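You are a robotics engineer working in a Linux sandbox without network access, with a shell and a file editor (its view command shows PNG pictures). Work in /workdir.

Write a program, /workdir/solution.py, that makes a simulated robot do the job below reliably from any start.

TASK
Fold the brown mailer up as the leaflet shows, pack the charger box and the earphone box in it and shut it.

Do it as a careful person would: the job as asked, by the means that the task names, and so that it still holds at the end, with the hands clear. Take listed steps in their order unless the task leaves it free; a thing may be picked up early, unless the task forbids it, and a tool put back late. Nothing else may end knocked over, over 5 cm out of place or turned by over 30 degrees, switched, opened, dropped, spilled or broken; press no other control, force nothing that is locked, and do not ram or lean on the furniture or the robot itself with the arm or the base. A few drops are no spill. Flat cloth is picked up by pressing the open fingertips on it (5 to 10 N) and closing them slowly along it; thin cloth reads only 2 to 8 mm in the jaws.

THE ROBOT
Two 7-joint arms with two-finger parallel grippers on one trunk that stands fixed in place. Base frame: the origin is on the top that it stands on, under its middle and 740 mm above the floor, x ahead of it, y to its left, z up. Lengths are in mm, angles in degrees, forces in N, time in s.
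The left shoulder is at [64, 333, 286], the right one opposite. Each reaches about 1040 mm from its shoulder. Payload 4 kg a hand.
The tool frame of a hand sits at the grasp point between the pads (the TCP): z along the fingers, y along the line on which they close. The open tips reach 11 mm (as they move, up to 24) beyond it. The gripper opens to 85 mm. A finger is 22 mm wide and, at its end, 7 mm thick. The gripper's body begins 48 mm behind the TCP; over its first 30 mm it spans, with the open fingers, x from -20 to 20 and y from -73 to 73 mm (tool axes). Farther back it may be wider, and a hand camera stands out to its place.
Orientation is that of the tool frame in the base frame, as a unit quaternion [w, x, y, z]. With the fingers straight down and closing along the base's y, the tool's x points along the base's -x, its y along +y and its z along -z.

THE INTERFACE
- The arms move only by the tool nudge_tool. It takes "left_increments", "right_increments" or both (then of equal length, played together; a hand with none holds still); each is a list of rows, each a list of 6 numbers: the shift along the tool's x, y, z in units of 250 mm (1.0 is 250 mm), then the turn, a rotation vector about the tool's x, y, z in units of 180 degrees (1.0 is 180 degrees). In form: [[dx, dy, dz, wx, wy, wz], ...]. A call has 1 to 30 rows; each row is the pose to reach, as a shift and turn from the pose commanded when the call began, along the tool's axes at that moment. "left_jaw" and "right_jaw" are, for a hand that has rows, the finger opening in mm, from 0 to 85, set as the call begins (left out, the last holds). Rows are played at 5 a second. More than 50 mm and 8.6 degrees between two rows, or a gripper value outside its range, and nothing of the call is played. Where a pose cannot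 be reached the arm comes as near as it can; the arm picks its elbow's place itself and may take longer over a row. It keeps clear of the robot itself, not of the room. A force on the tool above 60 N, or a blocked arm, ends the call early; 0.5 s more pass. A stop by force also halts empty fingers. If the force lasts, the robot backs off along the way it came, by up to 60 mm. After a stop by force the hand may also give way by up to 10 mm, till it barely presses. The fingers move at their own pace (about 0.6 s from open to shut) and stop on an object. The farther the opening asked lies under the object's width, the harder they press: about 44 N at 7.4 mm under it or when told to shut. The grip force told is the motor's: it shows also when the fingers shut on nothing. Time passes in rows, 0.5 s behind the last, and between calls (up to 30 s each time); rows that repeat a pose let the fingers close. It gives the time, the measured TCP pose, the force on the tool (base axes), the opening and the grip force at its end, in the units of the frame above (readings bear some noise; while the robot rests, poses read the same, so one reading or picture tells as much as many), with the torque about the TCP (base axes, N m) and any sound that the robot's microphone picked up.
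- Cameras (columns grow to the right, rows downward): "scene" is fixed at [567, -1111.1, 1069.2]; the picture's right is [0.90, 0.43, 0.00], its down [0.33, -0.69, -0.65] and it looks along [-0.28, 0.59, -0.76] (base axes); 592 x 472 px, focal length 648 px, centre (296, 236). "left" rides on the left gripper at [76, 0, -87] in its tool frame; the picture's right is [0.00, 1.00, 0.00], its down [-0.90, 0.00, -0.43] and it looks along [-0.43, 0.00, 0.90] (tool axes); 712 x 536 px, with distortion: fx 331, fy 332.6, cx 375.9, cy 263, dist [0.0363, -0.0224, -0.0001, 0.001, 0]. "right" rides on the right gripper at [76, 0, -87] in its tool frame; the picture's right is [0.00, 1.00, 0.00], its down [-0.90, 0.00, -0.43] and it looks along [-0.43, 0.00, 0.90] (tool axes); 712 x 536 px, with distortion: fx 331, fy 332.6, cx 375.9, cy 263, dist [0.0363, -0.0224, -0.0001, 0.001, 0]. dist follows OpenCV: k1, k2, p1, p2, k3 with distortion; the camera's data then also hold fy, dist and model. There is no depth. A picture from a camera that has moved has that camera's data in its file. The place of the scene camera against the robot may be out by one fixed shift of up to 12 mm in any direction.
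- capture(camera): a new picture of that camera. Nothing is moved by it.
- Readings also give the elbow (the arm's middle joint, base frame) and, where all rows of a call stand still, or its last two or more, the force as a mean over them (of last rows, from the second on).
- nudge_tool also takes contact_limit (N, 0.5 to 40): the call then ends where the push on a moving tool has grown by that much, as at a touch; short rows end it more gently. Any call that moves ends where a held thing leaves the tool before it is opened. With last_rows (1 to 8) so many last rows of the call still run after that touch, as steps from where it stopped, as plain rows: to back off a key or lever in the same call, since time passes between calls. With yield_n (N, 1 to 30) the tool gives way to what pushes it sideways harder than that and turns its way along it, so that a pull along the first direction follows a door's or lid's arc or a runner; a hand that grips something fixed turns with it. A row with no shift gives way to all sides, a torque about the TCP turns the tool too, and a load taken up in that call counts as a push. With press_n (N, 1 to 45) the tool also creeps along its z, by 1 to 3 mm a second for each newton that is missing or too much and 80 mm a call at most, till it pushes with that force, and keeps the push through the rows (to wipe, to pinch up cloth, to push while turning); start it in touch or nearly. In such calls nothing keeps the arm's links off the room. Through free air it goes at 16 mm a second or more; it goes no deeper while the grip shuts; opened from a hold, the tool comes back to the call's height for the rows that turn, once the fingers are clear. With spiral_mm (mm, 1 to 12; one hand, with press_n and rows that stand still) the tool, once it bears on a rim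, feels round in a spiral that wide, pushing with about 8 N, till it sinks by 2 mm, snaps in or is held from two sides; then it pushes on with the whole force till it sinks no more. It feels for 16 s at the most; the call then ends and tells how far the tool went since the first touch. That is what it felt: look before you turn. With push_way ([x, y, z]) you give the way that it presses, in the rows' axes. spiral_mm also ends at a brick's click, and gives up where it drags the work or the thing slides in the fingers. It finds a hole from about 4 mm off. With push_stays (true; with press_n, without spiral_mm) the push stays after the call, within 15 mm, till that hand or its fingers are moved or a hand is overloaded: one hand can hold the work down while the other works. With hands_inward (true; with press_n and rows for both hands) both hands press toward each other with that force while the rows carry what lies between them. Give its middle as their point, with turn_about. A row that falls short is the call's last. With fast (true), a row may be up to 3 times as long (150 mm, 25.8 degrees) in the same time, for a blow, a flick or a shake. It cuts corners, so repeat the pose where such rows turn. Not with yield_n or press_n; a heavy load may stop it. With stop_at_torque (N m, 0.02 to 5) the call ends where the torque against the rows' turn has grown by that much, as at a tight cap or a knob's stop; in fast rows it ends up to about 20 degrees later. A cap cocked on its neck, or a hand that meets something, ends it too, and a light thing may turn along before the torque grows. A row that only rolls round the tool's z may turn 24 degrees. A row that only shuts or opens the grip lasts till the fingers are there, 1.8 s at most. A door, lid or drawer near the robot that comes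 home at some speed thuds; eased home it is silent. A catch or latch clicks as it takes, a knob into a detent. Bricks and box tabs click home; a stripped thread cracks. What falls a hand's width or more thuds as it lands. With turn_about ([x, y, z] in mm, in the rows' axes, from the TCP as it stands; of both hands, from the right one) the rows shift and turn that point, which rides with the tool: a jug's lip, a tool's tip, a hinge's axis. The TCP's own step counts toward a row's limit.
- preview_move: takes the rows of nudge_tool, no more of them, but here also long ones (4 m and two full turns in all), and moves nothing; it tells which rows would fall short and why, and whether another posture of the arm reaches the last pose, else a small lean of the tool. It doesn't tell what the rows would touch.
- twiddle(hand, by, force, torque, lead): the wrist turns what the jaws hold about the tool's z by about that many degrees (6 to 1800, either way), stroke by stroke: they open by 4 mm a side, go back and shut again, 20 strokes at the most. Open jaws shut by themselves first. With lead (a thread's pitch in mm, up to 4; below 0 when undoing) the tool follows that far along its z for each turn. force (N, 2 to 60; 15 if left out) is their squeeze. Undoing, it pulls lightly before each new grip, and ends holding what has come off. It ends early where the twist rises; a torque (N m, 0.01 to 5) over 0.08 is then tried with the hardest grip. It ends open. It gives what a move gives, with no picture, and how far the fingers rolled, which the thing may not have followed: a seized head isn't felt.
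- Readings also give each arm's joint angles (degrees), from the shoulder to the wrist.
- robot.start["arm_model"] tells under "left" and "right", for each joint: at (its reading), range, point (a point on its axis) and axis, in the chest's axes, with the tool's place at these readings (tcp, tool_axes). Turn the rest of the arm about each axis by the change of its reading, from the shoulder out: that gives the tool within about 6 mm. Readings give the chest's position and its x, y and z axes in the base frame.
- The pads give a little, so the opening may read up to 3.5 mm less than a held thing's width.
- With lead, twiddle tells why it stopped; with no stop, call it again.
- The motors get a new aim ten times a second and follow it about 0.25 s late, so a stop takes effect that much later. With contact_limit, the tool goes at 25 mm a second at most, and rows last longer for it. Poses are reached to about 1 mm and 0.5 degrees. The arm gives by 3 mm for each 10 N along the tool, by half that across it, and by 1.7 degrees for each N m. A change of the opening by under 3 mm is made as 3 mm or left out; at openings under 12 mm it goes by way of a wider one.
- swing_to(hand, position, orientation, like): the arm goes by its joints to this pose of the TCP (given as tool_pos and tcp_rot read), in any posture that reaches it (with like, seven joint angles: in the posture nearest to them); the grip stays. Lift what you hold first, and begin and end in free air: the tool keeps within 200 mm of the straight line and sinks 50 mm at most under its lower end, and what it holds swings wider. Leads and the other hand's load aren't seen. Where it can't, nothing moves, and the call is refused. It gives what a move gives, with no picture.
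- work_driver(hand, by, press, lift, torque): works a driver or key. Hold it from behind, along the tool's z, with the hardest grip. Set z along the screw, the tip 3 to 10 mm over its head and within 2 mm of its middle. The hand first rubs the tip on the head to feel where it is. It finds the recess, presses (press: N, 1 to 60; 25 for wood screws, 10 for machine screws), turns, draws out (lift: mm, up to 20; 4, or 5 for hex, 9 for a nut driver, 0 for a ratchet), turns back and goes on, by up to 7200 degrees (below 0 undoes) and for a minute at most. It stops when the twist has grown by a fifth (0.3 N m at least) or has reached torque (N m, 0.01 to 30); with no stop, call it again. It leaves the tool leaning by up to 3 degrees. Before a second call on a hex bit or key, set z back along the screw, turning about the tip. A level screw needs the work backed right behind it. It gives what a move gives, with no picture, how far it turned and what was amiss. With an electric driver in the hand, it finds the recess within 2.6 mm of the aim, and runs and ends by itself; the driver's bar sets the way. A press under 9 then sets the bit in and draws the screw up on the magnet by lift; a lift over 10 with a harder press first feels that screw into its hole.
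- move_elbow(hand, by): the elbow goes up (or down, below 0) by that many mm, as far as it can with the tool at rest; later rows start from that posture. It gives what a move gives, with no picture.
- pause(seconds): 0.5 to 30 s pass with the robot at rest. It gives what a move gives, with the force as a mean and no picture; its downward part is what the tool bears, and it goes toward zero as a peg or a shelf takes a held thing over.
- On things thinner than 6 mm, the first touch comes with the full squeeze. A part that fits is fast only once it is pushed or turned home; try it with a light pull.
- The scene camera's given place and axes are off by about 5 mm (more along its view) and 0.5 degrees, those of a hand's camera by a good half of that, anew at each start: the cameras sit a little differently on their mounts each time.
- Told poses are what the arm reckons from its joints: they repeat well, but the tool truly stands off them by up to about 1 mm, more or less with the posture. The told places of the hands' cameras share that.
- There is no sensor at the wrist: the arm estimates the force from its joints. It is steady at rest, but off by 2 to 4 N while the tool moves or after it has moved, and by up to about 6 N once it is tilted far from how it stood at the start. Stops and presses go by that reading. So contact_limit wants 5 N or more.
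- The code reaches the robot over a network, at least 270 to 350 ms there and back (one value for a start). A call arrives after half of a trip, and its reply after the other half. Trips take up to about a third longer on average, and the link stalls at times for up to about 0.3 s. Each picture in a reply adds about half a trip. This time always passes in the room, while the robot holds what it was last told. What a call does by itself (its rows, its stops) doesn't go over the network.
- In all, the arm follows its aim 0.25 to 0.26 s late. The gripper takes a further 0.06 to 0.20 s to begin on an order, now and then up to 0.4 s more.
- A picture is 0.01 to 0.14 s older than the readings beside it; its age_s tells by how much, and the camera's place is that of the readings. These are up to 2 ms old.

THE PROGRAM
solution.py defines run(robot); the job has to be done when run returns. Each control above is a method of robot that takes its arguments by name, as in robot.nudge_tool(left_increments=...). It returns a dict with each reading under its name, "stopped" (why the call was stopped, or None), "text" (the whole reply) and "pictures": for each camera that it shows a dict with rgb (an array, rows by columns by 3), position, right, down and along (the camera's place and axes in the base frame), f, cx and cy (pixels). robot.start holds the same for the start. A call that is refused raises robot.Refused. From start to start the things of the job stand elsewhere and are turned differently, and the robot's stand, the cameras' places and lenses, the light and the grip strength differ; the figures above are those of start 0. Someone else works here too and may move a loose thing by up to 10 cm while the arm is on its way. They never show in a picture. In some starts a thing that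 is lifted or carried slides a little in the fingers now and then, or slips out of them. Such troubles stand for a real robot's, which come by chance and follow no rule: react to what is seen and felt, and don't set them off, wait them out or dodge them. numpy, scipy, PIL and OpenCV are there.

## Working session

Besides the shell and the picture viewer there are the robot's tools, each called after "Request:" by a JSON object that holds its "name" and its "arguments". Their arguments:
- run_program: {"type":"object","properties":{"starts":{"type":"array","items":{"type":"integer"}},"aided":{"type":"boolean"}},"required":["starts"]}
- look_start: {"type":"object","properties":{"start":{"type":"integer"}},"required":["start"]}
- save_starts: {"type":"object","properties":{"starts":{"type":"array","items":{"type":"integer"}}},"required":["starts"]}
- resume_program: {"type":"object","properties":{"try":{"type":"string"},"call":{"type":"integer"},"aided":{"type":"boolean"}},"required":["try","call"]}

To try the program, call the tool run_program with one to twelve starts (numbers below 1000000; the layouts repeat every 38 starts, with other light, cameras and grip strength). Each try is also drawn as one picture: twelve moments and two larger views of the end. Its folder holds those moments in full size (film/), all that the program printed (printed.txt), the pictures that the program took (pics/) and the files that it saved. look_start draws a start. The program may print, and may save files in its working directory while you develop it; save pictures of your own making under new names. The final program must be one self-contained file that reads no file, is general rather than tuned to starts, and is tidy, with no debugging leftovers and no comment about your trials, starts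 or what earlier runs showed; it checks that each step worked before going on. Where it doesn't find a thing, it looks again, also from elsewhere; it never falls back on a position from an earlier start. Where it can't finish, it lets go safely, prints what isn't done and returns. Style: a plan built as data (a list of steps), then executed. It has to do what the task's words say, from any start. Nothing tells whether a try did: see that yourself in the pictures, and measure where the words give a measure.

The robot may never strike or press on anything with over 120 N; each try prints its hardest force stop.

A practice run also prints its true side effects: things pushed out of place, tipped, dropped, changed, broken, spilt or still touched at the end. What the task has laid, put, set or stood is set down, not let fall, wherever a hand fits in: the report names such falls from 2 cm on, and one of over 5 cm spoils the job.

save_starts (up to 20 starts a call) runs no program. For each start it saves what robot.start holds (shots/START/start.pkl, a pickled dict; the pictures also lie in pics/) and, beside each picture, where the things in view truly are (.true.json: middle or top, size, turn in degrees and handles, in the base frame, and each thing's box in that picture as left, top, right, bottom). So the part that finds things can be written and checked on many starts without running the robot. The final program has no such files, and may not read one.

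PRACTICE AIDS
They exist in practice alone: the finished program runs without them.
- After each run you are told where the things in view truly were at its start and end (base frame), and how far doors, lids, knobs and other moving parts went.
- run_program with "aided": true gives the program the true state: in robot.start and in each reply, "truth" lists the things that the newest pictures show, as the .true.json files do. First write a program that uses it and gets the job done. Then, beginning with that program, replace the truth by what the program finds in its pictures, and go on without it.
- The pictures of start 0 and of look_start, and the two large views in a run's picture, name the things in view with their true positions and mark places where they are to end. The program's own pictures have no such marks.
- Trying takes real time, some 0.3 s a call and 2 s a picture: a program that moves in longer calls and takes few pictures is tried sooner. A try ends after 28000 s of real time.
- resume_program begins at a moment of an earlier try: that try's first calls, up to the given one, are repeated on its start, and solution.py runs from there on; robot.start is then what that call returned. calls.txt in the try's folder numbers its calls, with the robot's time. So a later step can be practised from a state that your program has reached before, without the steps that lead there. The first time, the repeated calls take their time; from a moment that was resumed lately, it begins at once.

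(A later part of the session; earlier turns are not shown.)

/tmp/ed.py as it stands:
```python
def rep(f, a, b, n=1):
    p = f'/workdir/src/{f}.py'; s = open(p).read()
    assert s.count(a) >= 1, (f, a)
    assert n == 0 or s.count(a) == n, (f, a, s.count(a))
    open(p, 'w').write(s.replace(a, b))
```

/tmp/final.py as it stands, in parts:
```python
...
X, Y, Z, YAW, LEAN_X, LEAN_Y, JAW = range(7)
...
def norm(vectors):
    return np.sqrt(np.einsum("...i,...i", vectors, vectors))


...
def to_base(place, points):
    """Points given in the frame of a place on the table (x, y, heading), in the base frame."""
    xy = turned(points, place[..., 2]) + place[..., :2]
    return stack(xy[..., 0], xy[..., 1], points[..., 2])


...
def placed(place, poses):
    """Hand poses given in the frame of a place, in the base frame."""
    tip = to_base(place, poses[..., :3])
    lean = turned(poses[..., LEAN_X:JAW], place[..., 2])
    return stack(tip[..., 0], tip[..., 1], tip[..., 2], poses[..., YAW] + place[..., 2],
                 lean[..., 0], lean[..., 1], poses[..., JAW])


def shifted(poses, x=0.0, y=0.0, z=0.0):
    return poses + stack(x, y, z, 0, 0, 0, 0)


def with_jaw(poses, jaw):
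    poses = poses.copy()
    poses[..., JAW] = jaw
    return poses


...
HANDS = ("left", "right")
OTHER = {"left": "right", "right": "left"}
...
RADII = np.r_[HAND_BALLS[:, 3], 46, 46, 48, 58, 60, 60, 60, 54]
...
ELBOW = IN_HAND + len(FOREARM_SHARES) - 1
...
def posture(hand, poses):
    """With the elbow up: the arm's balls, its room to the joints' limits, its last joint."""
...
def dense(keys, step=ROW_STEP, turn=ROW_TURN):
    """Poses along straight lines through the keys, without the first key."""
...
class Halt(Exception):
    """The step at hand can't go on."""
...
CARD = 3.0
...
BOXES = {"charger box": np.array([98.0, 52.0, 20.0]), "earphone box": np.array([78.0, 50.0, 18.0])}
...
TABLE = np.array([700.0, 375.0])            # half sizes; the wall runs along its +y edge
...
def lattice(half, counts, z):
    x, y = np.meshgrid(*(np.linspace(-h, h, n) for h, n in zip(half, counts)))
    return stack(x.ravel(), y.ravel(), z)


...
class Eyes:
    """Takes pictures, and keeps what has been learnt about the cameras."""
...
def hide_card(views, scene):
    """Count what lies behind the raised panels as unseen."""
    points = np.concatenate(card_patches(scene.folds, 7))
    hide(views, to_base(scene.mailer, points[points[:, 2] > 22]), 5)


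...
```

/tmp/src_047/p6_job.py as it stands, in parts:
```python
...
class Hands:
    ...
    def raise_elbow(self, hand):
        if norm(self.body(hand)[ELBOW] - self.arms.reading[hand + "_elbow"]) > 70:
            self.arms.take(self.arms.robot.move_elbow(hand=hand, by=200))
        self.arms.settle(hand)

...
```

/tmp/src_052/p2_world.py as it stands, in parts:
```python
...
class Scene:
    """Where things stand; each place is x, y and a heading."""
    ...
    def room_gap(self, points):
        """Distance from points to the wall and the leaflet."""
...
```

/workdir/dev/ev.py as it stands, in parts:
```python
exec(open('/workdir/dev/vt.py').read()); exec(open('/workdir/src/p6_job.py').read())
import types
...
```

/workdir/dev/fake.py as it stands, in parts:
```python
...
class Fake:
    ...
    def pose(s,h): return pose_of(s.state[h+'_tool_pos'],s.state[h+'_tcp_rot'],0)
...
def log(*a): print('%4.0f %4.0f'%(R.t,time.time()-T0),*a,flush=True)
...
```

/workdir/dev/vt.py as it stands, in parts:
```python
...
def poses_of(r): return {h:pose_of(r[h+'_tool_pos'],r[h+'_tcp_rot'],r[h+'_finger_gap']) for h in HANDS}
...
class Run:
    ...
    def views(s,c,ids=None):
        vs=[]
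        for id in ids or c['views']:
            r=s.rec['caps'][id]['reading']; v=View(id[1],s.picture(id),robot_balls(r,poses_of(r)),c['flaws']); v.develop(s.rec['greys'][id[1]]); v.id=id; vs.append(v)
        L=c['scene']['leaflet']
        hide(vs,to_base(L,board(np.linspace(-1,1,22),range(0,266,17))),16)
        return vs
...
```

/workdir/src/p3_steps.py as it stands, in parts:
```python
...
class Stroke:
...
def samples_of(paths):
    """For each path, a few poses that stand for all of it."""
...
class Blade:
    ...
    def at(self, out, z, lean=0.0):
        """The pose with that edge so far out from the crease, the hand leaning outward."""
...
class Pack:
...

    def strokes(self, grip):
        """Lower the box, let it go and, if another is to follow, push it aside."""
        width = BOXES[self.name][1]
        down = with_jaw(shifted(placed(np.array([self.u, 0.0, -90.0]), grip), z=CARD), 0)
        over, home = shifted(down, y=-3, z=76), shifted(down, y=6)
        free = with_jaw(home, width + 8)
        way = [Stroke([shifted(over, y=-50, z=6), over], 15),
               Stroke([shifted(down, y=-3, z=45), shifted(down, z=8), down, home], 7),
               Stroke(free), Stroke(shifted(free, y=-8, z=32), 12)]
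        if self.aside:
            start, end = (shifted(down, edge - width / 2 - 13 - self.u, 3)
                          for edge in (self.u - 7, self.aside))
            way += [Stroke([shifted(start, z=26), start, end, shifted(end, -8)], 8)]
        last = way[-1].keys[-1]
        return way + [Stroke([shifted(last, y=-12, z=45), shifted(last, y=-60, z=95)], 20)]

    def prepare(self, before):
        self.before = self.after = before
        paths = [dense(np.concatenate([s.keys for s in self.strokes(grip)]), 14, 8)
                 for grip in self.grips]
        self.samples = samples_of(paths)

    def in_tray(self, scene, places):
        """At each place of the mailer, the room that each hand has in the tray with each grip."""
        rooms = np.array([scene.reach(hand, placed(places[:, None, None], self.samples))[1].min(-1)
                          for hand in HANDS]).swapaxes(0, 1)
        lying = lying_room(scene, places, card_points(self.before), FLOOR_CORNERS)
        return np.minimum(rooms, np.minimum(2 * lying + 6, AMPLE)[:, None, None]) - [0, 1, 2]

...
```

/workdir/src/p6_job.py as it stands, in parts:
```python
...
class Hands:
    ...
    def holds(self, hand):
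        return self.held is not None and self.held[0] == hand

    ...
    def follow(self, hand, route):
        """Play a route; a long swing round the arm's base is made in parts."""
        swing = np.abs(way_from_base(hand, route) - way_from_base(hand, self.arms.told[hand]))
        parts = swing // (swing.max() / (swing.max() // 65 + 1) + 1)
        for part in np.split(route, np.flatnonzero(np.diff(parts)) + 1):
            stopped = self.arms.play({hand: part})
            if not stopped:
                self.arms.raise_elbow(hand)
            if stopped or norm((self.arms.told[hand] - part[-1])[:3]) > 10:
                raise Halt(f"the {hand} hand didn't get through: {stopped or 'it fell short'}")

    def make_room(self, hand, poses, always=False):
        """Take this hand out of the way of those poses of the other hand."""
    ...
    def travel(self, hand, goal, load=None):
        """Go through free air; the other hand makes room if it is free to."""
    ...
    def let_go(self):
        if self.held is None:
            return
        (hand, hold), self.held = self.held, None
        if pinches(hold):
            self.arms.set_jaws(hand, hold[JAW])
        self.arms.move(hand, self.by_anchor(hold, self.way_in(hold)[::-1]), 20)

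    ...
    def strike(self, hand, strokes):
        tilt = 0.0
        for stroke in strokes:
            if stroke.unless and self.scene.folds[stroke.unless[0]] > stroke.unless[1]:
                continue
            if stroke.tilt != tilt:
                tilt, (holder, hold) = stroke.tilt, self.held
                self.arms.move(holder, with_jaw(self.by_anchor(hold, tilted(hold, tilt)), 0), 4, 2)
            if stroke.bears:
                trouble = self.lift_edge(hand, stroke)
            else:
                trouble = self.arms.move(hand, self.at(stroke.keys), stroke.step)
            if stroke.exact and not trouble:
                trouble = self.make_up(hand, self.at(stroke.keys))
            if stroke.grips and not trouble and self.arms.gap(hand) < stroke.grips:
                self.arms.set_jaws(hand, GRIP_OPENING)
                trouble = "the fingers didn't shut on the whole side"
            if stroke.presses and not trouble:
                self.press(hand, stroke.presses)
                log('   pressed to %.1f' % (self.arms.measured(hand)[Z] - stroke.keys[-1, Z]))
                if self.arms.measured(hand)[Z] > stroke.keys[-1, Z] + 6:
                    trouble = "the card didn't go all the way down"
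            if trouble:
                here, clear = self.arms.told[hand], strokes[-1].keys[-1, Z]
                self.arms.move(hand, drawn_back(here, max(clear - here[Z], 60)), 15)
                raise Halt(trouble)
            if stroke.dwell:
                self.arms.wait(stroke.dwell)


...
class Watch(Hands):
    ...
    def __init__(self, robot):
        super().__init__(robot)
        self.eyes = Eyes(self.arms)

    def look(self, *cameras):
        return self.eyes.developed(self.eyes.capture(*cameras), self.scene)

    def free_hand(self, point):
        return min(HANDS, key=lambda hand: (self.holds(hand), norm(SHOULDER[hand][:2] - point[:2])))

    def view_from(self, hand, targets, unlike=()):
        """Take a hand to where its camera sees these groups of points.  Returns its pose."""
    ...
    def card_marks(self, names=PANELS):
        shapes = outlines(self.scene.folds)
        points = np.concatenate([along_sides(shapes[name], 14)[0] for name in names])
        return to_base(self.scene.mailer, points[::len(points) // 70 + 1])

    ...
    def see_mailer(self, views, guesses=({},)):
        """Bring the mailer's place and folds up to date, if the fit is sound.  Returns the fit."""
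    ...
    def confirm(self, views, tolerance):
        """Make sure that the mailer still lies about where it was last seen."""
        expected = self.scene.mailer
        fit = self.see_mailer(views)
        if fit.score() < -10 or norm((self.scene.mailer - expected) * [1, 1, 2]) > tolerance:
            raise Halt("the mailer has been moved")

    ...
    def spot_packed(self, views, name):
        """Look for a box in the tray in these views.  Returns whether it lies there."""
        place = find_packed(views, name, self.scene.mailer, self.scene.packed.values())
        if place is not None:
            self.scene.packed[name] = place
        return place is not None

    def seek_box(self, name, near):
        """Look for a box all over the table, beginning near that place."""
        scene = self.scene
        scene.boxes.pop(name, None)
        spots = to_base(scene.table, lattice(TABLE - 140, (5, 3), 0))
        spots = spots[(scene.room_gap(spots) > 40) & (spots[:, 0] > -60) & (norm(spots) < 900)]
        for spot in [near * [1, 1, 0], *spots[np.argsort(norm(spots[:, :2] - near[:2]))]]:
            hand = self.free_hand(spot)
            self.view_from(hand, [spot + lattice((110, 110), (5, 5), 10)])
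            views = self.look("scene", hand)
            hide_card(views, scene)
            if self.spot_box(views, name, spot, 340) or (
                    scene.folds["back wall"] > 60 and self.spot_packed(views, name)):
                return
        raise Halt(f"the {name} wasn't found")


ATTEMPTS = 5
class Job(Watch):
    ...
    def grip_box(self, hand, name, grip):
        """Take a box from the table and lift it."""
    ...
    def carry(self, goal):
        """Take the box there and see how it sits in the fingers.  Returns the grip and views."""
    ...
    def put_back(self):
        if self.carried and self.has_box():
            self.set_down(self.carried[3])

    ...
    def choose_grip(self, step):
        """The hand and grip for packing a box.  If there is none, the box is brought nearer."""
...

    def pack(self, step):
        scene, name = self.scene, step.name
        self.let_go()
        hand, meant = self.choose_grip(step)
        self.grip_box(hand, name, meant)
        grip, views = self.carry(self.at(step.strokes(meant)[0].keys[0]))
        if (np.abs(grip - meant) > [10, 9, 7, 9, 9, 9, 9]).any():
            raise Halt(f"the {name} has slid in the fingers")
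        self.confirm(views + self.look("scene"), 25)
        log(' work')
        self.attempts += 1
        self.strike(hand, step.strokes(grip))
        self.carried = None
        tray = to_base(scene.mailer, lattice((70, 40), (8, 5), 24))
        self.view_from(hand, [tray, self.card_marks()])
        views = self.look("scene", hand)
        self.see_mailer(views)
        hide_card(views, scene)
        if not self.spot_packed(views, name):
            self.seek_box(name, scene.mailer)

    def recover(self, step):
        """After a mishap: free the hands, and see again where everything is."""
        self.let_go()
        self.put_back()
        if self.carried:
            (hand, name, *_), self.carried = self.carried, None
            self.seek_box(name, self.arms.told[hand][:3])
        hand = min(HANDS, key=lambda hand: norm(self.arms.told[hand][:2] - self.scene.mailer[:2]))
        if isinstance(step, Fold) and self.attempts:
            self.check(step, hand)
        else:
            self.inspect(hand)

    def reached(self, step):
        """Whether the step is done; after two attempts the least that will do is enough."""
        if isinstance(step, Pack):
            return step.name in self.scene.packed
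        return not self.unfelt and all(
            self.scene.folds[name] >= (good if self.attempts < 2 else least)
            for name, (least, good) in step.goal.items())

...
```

```bash
cd /workdir; cat > /tmp/t.py <<'EOF'
exec(open('/workdir/dev/vt.py').read())
R=Run('056_start187')
c=[c for c in R.calls if c['kind']=='see' and c['views'][0][0]==331][0]; sc=Scene(**c['scene']); print('table',sc.table,'leaflet',sc.leaflet)
for id in ((320,'scene'),(331,'scene')):
    r=R.rec['caps'][id]['reading']; P=poses_of(r)
    for h in HANDS:
        b=posture(h,P[h])[0]; print(id,h,P[h],'elbow',r[h+'_elbow'],'model',b[ELBOW],'joints',r[h+'_joint angles'],'room gaps',(sc.room_gap(b)-RADII)[-9:])
v=R.views(c)[0]; im=np.uint8(np.clip(v.rgb*1.2,0,255)); cv2.imwrite('/tmp/v.png',cv2.resize(im,None,fx=1.6,fy=1.6)[:,:,::-1])
EOF
python3 /tmp/t.py; grep -B22 "HALT stopped" runs/056_start187/log.txt | grep "room\|==" | cut -c1-200; sed -n '/^class Scene/,/^def /p' src/p2_world.py | head -80
```

```text
table [ 367.9 -226.1  -45.8] leaflet [ 542.5 -111.6  -33.7]
(320, 'scene') left [ 220.6 -183.7  173.  -165.9   -6.9   27.4    0. ] elbow [180.0, 209.0, 671.1] model [107.6 189.4 680. ] joints [47.6, 24.3, -31.6, 110.8, 31.5, 22.4, 65.7] room gaps [214.9 267.7 275.5 248.5 213.6 198.8 186.  173.2 166.4]
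(320, 'scene') right [ 417.3 -306.5   26.5  -75.9    5.6  -23.4    2.9] elbow [313.1, -407.8, 613.2] model [ 314.7 -401.6  613.5] joints [-16.0, 39.0, -0.4, 114.7, -31.1, 43.0, -34.1] room gaps [313.6 362.1 406.6 449.1 477.6 463.  444.4 425.8 413.2]
(331, 'scene') left [ 300.3 -179.4  183.4 -168.5   11.7   25.8    0. ] elbow [356.0, 263.0, 577.0] model [196.7 167.2 649.4] joints [14.5, 46.9, -64.2, 91.3, 26.7, 46.2, 90.8] room gaps [163.2 191.8 186.9 180.1 165.2 160.1 157.  153.8 156.7]
(331, 'scene') right [ 276.6 -263.   224.7   30.1   -0.2   -0.3   34. ] elbow [9.0, -347.2, 703.1] model [   8.5 -345.6  703.5] joints [12.4, -7.2, -3.7, 124.7, -0.7, 62.3, 14.4] room gaps [384.7 453.4 518.  580.7 635.3 584.4 535.4 486.5 443.5]
== right wing
 room 10.1 left hold [  0.  -56.5  26.  180.  -24.   -0.   34. ] way [135.9 103.  116.   90.   28.    0.    0. ]
class Scene:
    """Where things stand; each place is x, y and a heading."""
    table: np.ndarray = None
    leaflet: np.ndarray = None
    mailer: np.ndarray = None
    folds: dict = field(default_factory=FLAT.copy)
    boxes: dict = field(default_factory=dict)       # those that lie on the table
    packed: dict = field(default_factory=dict)      # those in the tray, in the mailer's frame

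    def room_gap(self, points):
        """Distance from points to the wall and the leaflet."""
        gap = TABLE[1] - to_local(self.table, points)[..., 1]
        if self.leaflet is None:
            return gap
        p = to_local(self.leaflet, points)
        board = p[..., 2] * sin(LEAFLET_RAKE) - (p[..., 1] + LEAFLET[1]) * cos(LEAFLET_RAKE)
        return np.minimum(gap, np.maximum(board, box_gap(p, -LEAFLET, LEAFLET)))

    def box_gap(self, points, name):
        half = BOXES[name] * [0.5, 0.5, 1.0]
        return box_gap(to_local(self.boxes[name], points), -half, half)

    def inset(self, points):
        """How far points lie within the table's edges."""
        return (TABLE - np.abs(to_local(self.table, points)[..., :2])).min(-1)

    def reach(self, hand, poses):
        """For poses of a hand: its arm's balls, the room that it has, its last joint."""
        balls, room, twist = posture(hand, poses)
        near = room > -15
        some = balls[near]
        room[near] = np.min([room[near], stand_gap(some) - 8,
                             (self.room_gap(some) - RADII).min(-1) - 8], 0)
        return balls, room, twist
```

View /tmp/v.png

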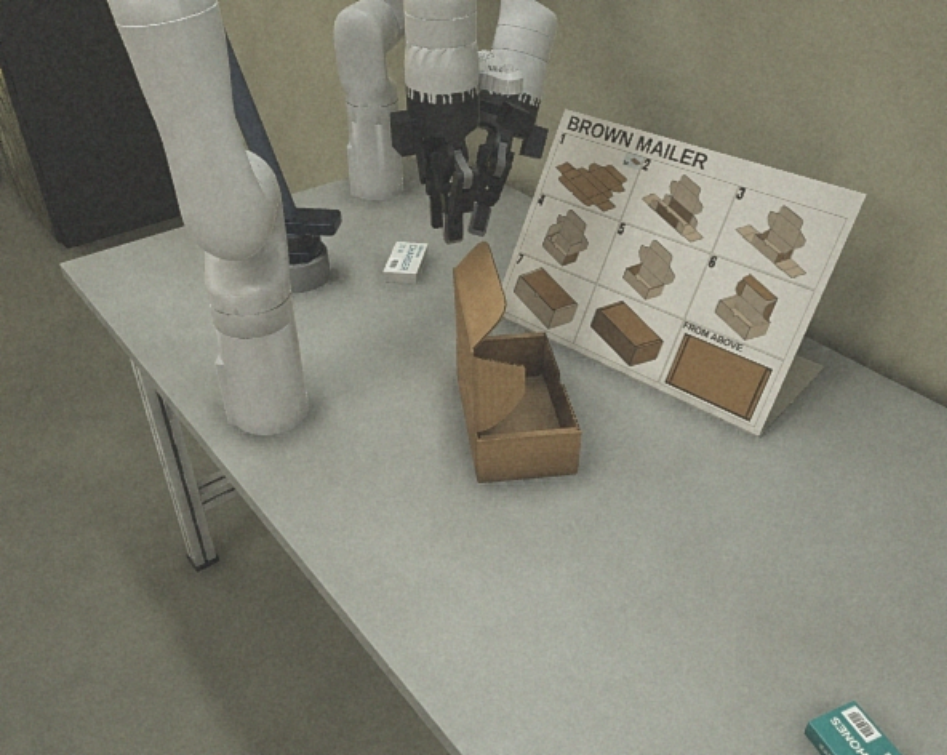

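```bash
cd /workdir; cp -r src /tmp/src_056; cat > /tmp/e.py <<'EOF'
exec(open('/tmp/ed.py').read())
s=open('/workdir/src/p3_steps.py').read()
a=s.index('    def strokes(self, grip):'); b=s.index('    def in_tray(self')
s=s[:a]+'''    def strokes(self, grip):
        """Lower the box against the back wall, so that the flap has room, and let it go."""
        home = with_jaw(shifted(placed(np.array([self.u, 9.0, -90.0]), grip), z=CARD), 0)
        free = with_jaw(home, BOXES[self.name][1] + 8)
        return [Stroke([shifted(home, y=-62, z=82), shifted(home, y=-6, z=76)], 15),
                Stroke([shifted(home, y=-6, z=12), shifted(home, z=3), home], 7),
                Stroke(free), Stroke(shifted(free, y=-8, z=32), 12),
                Stroke([shifted(free, y=-20, z=77), shifted(free, y=-68, z=127)], 20)]

    def pushes(self, grip, u):
        """Get beside the box where it lies and push it aside, to make room for the next."""
        start, end = (pose(edge - BOXES[self.name][1] / 2 - 13, 8, CARD + 5.5, -90, grip[LEAN_X],
                           -90) for edge in (u - 9, self.aside))
        back = shifted(end, -8)
        return [Stroke([shifted(start, y=-60, z=95), shifted(start, y=-12, z=45)], 20),
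                Stroke([shifted(start, z=26), start, end, back], 8),
                Stroke([shifted(back, y=-12, z=45), shifted(back, y=-60, z=95)], 20)]

    def prepare(self, before):
        self.before = self.after = before
        ways = [self.strokes(grip) + (self.pushes(grip, self.u) if self.aside else [])
                for grip in self.grips]
        self.samples = samples_of([dense(np.concatenate([s.keys for s in way]), 14, 8)
                                   for way in ways])

'''+s[b:]
open('/workdir/src/p3_steps.py','w').write(s)
rep('p6_job','''                here, clear = self.arms.told[hand], strokes[-1].keys[-1, Z]
''','''                self.arms.raise_elbow(hand)
                here, clear = self.arms.told[hand], strokes[-1].keys[-1, Z]
''')
rep('p6_job','''        self.eyes = Eyes(self.arms)
''','''        self.eyes = Eyes(self.arms)
        self.traces = {}        # for each box that went missing, where it was last
''')
rep('p6_job','''        scene.boxes.pop(name, None)
        spots = to_base(scene.table, lattice(TABLE - 140, (5, 3), 0))
        spots = spots[(scene.room_gap(spots) > 40) & (spots[:, 0] > -60) & (norm(spots) < 900)]
        for spot in [near * [1, 1, 0], *spots[np.argsort(norm(spots[:, :2] - near[:2]))]]:
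            hand = self.free_hand(spot)
            self.view_from(hand, [spot + lattice((110, 110), (5, 5), 10)])
            views = self.look("scene", hand)
''','''        scene.boxes.pop(name, None)
        self.traces[name], stances = near, []
        spots = to_base(scene.table, lattice(TABLE - 140, (5, 3), 0))
        spots = spots[(scene.room_gap(spots) > 40) & (spots[:, 0] > -60) & (norm(spots) < 900)]
        for spot in [*3 * [near * [1, 1, 0]], *spots[np.argsort(norm(spots[:, :2] - near[:2]))]]:
            hand = self.free_hand(spot)
            if not self.holds(OTHER[hand]):
                self.make_room(OTHER[hand], pose(*spot[:2], 60, np.array([0, 120, 240]), jaw=85))
            targets = [spot + lattice((110, 110), (5, 5), 10)]
            stances.append(self.view_from(hand, targets, stances[-2:]))
            views = self.look("scene", hand)
''')
s=open('/workdir/src/p6_job.py').read()
a=s.index('    def pack(self, step):'); b=s.index('        hand = min(HANDS, key=lambda hand: norm(self.arms.told[hand][:2] - self.scene.mailer[:2]))')
s=s[:a]+'''    def fetch(self, step):
        """Bring a box to the tray.  Returns the hand and the strokes that set it in."""
        hand, meant = self.choose_grip(step)
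        self.grip_box(hand, step.name, meant)
        grip, views = self.carry(self.at(step.strokes(meant)[0].keys[0]))
        if (np.abs(grip - meant) > [10, 9, 7, 9, 9, 9, 9]).any():
            raise Halt(f"the {step.name} has slid in the fingers")
        self.confirm(views + self.look("scene"), 25)
        return hand, step.strokes(grip)

    def get_beside(self, step):
        """Bring a hand to a box in the tray.  Returns it and the strokes that push the box."""
        rooms = step.in_tray(self.scene, self.scene.mailer[None])[0]
        index, choice = np.unravel_index(rooms.argmax(), rooms.shape)
        strokes = step.pushes(step.grips[choice], self.scene.packed[step.name][X])
        self.travel(HANDS[index], self.at(strokes[0].keys[0]))
        self.confirm(self.look("scene", HANDS[index]), 25)
        return HANDS[index], strokes

    def pack(self, step):
        scene, name = self.scene, step.name
        self.let_go()
        hand, strokes = (self.get_beside if name in scene.packed else self.fetch)(step)
        log(' work')
        self.attempts += 1
        self.strike(hand, strokes)
        self.carried, self.traces[name] = None, scene.mailer
        scene.packed.pop(name, None)
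        tray = to_base(scene.mailer, lattice((70, 40), (8, 5), 24))
        self.view_from(hand, [tray, self.card_marks()])
        views = self.look("scene", hand)
        self.see_mailer(views)
        hide_card(views, scene)
        if not self.spot_packed(views, name):
            self.seek_box(name, scene.mailer)

    def recover(self, step):
        """After a mishap: free the hands, and see again where everything is."""
        self.let_go()
        self.put_back()
        if self.carried:
            (hand, name, *_), self.carried = self.carried, None
            self.traces[name] = self.arms.told[hand][:3]
        for name in BOXES:
            if name not in {**self.scene.boxes, **self.scene.packed}:
                self.seek_box(name, self.traces[name])
'''+s[b:]
open('/workdir/src/p6_job.py','w').write(s)
rep('p6_job','''            return step.name in self.scene.packed
''','''            place = self.scene.packed.get(step.name)
            return place is not None and (not step.aside or place[X] > step.aside - 11
                                          or self.attempts >= ATTEMPTS - 1)
''')
EOF
python3 /tmp/e.py; cat /tmp/dry.sh /tmp/drysum.sh; cat dev/fake.py
```

```text
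#!/bin/bash
cd /workdir; printf "%s\n" "$@" | xargs -P2 -I{} sh -c 'OMP_NUM_THREADS=1 OPENBLAS_NUM_THREADS=1 python3 dev/fake.py {} blind > /tmp/dry/{}.txt 2>&1'
for k in "$@"; do f=/tmp/dry/$k.txt; echo "$k: $(grep -c 'drag' $f) drags, $(grep -c shove $f) shoves, $(grep -c HALT $f) halts, minroom $(grep -o ' room [-0-9.]* [lr]' $f | awk '{print $2}' | sort -n | head -3 | tr '\n' ' ') | $(grep -h 'Stopped\|mailer is\|Error' $f | cut -c1-150) $(tail -1 $f)"; done
# dry run on a kinematic fake robot with a ray-cast world: python3 dev/fake.py K [blind]
import sys,time,pickle,os,traceback
for f in ('p1_robot','p2_world','p3_steps','p4_planner','p5_vision','p6_job'): exec(compile(open(f'/workdir/src/{f}.py').read(),f,'exec'))
np.set_printoptions(precision=1,suppress=True,linewidth=200)
LAY=pickle.load(open('/workdir/dev/lay.pkl','rb'))
RAYS={}
class Fake:
    class Refused(Exception): pass
    def __init__(s,k,render=True):
        s.start=pickle.load(open(f'/workdir/shots/{k}/start.pkl','rb')); s.state={k:v for k,v in s.start.items() if k!='pictures'}; s.n=0; s.t=0; s.pics=0
        s.state['stopped']=None; s.state['text']=''; L=LAY[k]; s.cams=s.start['pictures']
        s.w=Scene(L['table'],L['leaflet'],L['brown mailer'].copy()); s.box={n:(L[n].copy(),0) for n in BOXES}; s.inhand=None; s.grip=None; s.render=render; s.lastpics=[]
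        if render: s.start={**s.start,'pictures':{c:s.picture(c) for c in CAMERAS}}
    def pose(s,h): return pose_of(s.state[h+'_tool_pos'],s.state[h+'_tcp_rot'],0)
    def nudge_tool(s,**k):
        s.n+=1; st=s.state=dict(s.state); dt=0
        for h in HANDS:
            if h+'_increments' in k:
                rows=np.array(k[h+'_increments']); R=Rotation.from_quat(np.roll(st[h+'_tcp_rot'],-1)); dt=len(rows)*0.2+0.9; assert len(rows)<=30
                d=np.diff(np.r_[np.zeros((1,6)),rows],axis=0); assert norm(d[:,:3]).max()*250<50, d
                rr=Rotation.from_rotvec(np.r_[np.zeros((1,3)),rows[:,3:]]*np.pi); assert np.degrees((rr[:-1].inv()*rr[1:]).magnitude()).max()<8.6, np.degrees((rr[:-1].inv()*rr[1:]).magnitude())
                if h+'_jaw' in k:
                    assert 0<=k[h+'_jaw']<=85
                    st[h+'_finger_gap']=9.2 if k[h+'_jaw']==5 else max(k[h+'_jaw'],2); p=s.pose(h)
                    if k[h+'_jaw']==0:
                        for n,(b,z) in s.box.items():
                            if z==0 and p[Z]<20 and norm(p[:2]-b[:2])<40:
                                g=placed(np.array([0,0,-b[2]]),shifted(p,*-b[:2])); s.inhand=(h,n,g); st[h+'_finger_gap']=BOXES[n][1]-1
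                        q=to_local(s.w.mailer,p[:3])
                        if abs(q[0])<5 and abs(q[2]-GRIP_HEIGHT)<3: s.grip=(h,q,p[YAW]-s.w.mailer[2])
                    else:
                        if s.grip and s.grip[0]==h: s.grip=None
                        if s.inhand and s.inhand[0]==h:
                            _,n,g=s.inhand; s.inhand=None; t=p[YAW]-g[YAW]; b=np.r_[p[:2]-turned(g,t),t]; q=to_local(s.w.mailer,b*[1,1,0])
                            s.box[n]=(np.r_[q[:2]+[22*(q[0]>0),0],t-s.w.mailer[2]],3) if (abs(q[:2])<TRAY[:2]).all() else (b,0)
                st[h+'_tool_pos']=st[h+'_tool_pos']+R.apply(rows[-1,:3]*250)
                st[h+'_tcp_rot']=np.roll((R*rr[-1]).as_quat(),1)
                p=s.pose(h); b,room,j7=posture(h,p)
                if room<-10: log('   !! room',h,room,p)
                st[h+'_elbow']=b[ELBOW]; st[h+'_joint angles']=[0]*6+[SIGN[h]*j7]
                st[h+'_contact_force']=[0,0,HOLD_FORCE*(p[Z]<-3 or 50<p[Z]<72)]
                if s.grip and s.grip[0]==h and s.dragging:
                    t=p[YAW]-s.grip[2]; s.w.mailer=np.r_[p[:2]-turned(s.grip[1],t),t]
        s.t+=dt; return st
    dragging=False
    def pause(s,seconds): s.t+=seconds+.4; return s.state
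    def move_elbow(s,**k): s.t+=2; return s.state
    def capture(s,camera):
        s.t+=.6; s.pics+=1; return {'pictures':{camera:s.picture(camera)} if s.render else {}}
    def picture(s,c):
        P=dict(s.cams[c])
        if c!='scene':
            R=Rotation.from_quat(np.roll(s.state[c+'_tcp_rot'],-1)).as_matrix()
            P.update(position=s.state[c+'_tool_pos']+R@[76,0,-87],right=R@[0,1,0],down=R@[-cos(25.5),0,-sin(25.5)],along=R@[-sin(25.5),0,cos(25.5)])
        H,W=P['rgb'].shape[:2]
        if c not in RAYS:
            K=np.array([[P['f'],0,P['cx']],[0,P.get('fy',P['f']),P['cy']],[0,0,1.]]); g=np.float32(stack(*np.meshgrid(np.arange(W),np.arange(H)))).reshape(-1,1,2)
            u=cv2.undistortPoints(g,K,np.array(P.get('dist',np.zeros(5)),float)).reshape(H,W,2); RAYS[c]=np.float32(stack(u[...,0],u[...,1],1))
        A=np.float32([P['right'],P['down'],P['along']]); D=RAYS[c]@A; o=np.float32(P['position'])
        im=np.tile(np.float32([120,115,80]),(H,W,1)); zb=np.full((H,W),1e9,np.float32); v=View(c,P,np.zeros((0,4)),{c:np.zeros(6)})
        def poly(Q,col,tex=False):
            Q=np.float32(Q); n=np.cross(Q[1]-Q[0],Q[2]-Q[1]); n/=norm(n); sl=np.s_[:,:]
            if ((Q-o)@A[2]).min()>30:
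                px=v.project(along_sides(Q,40)[0].tolist()+Q.tolist()+0*o if 0 else np.r_[along_sides(Q,40)[0],Q])[0]; lo=np.maximum(px.min(0)-6,0).astype(int); hi=np.maximum(px.max(0)+6,0).astype(int); sl=np.s_[lo[1]:hi[1],lo[0]:hi[0]]
            d=D[sl]; t=((Q[0]-o)@n)/(d@n+1e-9); X_=o+t[...,None]*d; ok=(t>0)&(t<zb[sl])
            for a,b in zip(Q,np.roll(Q,-1,0)): ok&=(X_-a)@np.cross(n,b-a)>=-1e-3
            m=n*np.sign((o-Q[0])@n); cc=np.float32(col)*(.72+.28*(m@[.45,.3,.84]))*np.ones(ok.shape+(1,),np.float32)
            if tex: cc*=1-.3*(np.sin((X_-Q[0])@(Q[1]-Q[0])/norm(Q[1]-Q[0])*.8)>.3)[...,None]*(norm(X_-Q.mean(0))<30)[...,None]
            im[sl][ok]=cc[ok]; zb[sl][ok]=t[ok]
        w=s.w; poly(to_base(w.table,rectangle(TABLE,0)),[120,120,122]); poly(to_base(w.leaflet,board((-1,1),(0,265))[[0,1,3,2]]),[200,200,200])
        for x in(-.64,0,.64):
            for z in(42,120,196): poly(to_base(w.leaflet,board((x-.15,x+.15),(z-20,z+20))[[0,1,3,2]]-[0,1,0]),[170,135,90])
        for n,(M,sh) in panel_frames(w.folds).items():
            if n:
                O=PANELS[n].outline; O=O[ConvexHull(O[:,:2]).vertices]
                for dz in(-1.4,1.4): poly(to_base(w.mailer,(O+dz*UP)@M.T+sh),[170,130,85])
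        for n,(b,z) in s.box.items():
            for k,f in enumerate(np.array(box_faces(n))+z*UP):
                if s.inhand and s.inhand[1]==n: ax,og=Held(n,s.pose(s.inhand[0])).frame(s.inhand[2]); f=f@ax+og
                else: f=to_base(w.mailer,to_base(b,f)) if z else to_base(b,f)
                poly(f,[40,130,130] if n[0]=='e' else [215,215,215],k==0)
        P['rgb']=np.uint8(np.clip(blurred(im,.7),0,255)); s.lastpics=(s.lastpics+[P['rgb']])[-6:]; return P
T0=time.time()
def log(*a): print('%4.0f %4.0f'%(R.t,time.time()-T0),*a,flush=True)
def wrapm(cls,name,f):
    old=getattr(cls,name); setattr(cls,name,lambda self,*a,**k:f(old,self,*a,**k))
def _drag(old,J,*a):
    J.take_hold(*a[:2]); R.dragging=True
    try: old(J,*a)
    finally: R.dragging=False
wrapm(Hands,'drag',_drag)
def _shove(old,J,st): h=old(J,st); R.w.mailer=R.w.mailer+st*.45; return h
wrapm(Hands,'shove',_shove)
def _fold(old,J,step): J.step=step; old(J,step); J.step=None
wrapm(Job,'fold',_fold)
def _strike(old,J,*a):
    old(J,*a)
    if getattr(J,'step',None): R.w.folds={**R.w.folds,**J.step.sets}
wrapm(Hands,'strike',_strike)
def _see(old,J,views,*a):
    if not R.render:
        J.scene.mailer,J.scene.folds=R.w.mailer.copy(),dict(R.w.folds); return Fit(np.r_[R.w.mailer,list(R.w.folds.values())],np.zeros(30),np.ones(99),99)
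    t=time.time(); fit=old(J,views,*a)
    e={n:int(J.scene.folds[n]-R.w.folds[n]) for n in PANELS if abs(J.scene.folds[n]-R.w.folds[n])>4}
    log('   see',len(views),'%.1fs'%(time.time()-t),fit and '%.2f'%fit.share(),J.scene.mailer-R.w.mailer,e); return fit
wrapm(Watch,'see_mailer',_see)
def _vf(old,J,h,*a):
    t=R.t; p=old(J,h,*a); log('   view',h,p,'%.0fs'%(R.t-t)); return p
wrapm(Watch,'view_from',_vf)
def _tr(old,J,hand,goal,load=None):
    try: old(J,hand,goal,load)
    except Halt:
        log('   no route',hand,J.arms.told[hand],goal,'other',J.arms.told[OTHER[hand]],'mailer',J.scene.mailer,air_room(J.scene,hand,np.array([J.arms.told[hand],goal]),J.body(OTHER[hand]),load))
        pickle.dump((J.scene.__dict__,hand,J.arms.told,goal,load),open(f'/tmp/noroute_{sys.argv[1]}.pkl','wb')); raise
wrapm(Hands,'travel',_tr)
if __name__=='__main__':
    R=Fake(int(sys.argv[1]),len(sys.argv)<3)
    if not R.render:
        def survey(J):
            sc=J.scene; a=J.arms; sc.table,sc.leaflet,sc.mailer=R.w.table,R.w.leaflet,R.w.mailer.copy(); sc.boxes={n:b.copy() for n,(b,z) in R.box.items()}
            a.play({h:a.path(h,[with_jaw(shifted(a.told[h],z=330-a.told[h][Z]),85),SURVEY[0]*[1,SIGN[h],1,SIGN[h],1,1,1],SURVEY[1]*[1,SIGN[h],1,SIGN[h],1,1,1]]) for h in HANDS})
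        Watch.survey=survey
        def find_box(views,name,centre,reach,allowed,rise=0):
            b,z=R.box[name]
            return None if bool(z)!=bool(rise) else np.r_[to_base(R.w.mailer,b*[1,1,0])[:2],b[2]+R.w.mailer[2]] if z else b.copy()
        def find_packed(views,name,mailer,others):
            b,z=R.box[name]; return b if z else None
        def align(views,shape,guess,*a): return Fit(guess,guess*0,np.zeros(1))
    _outlook=outlook
    def outlook(sc,steps):
        f=f'/tmp/outlook_{sys.argv[1]}.pkl'
        if not os.path.exists(f): pickle.dump(_outlook(sc,steps),open(f,'wb'))
        return pickle.load(open(f,'rb'))
    try: run(R)
    finally:
        log('END calls',R.n,'pics',R.pics)
        if R.render: cv2.imwrite('/tmp/v.png',np.vstack([np.hstack([cv2.resize(i,(356,268)) for i in R.lastpics[j:j+3]]) for j in(0,3)])[:,:,::-1])
```

```bash
cd /workdir; ls; wc -l src/*; cat /tmp/dry.sh /tmp/drysum.sh; nproc
```

```text
__pycache__
dev
pics
runs
shots
solution.py
src
start0
   368 src/p1_robot.py
   155 src/p2_world.py
   523 src/p3_steps.py
   453 src/p4_planner.py
   506 src/p5_vision.py
   674 src/p6_job.py
  2679 total
#!/bin/bash
cd /workdir; printf "%s\n" "$@" | xargs -P2 -I{} sh -c 'OMP_NUM_THREADS=1 OPENBLAS_NUM_THREADS=1 python3 dev/fake.py {} blind > /tmp/dry/{}.txt 2>&1'
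for k in "$@"; do f=/tmp/dry/$k.txt; echo "$k: $(grep -c 'drag' $f) drags, $(grep -c shove $f) shoves, $(grep -c HALT $f) halts, minroom $(grep -o ' room [-0-9.]* [lr]' $f | awk '{print $2}' | sort -n | head -3 | tr '\n' ' ') | $(grep -h 'Stopped\|mailer is\|Error' $f | cut -c1-150) $(tail -1 $f)"; done
2
```

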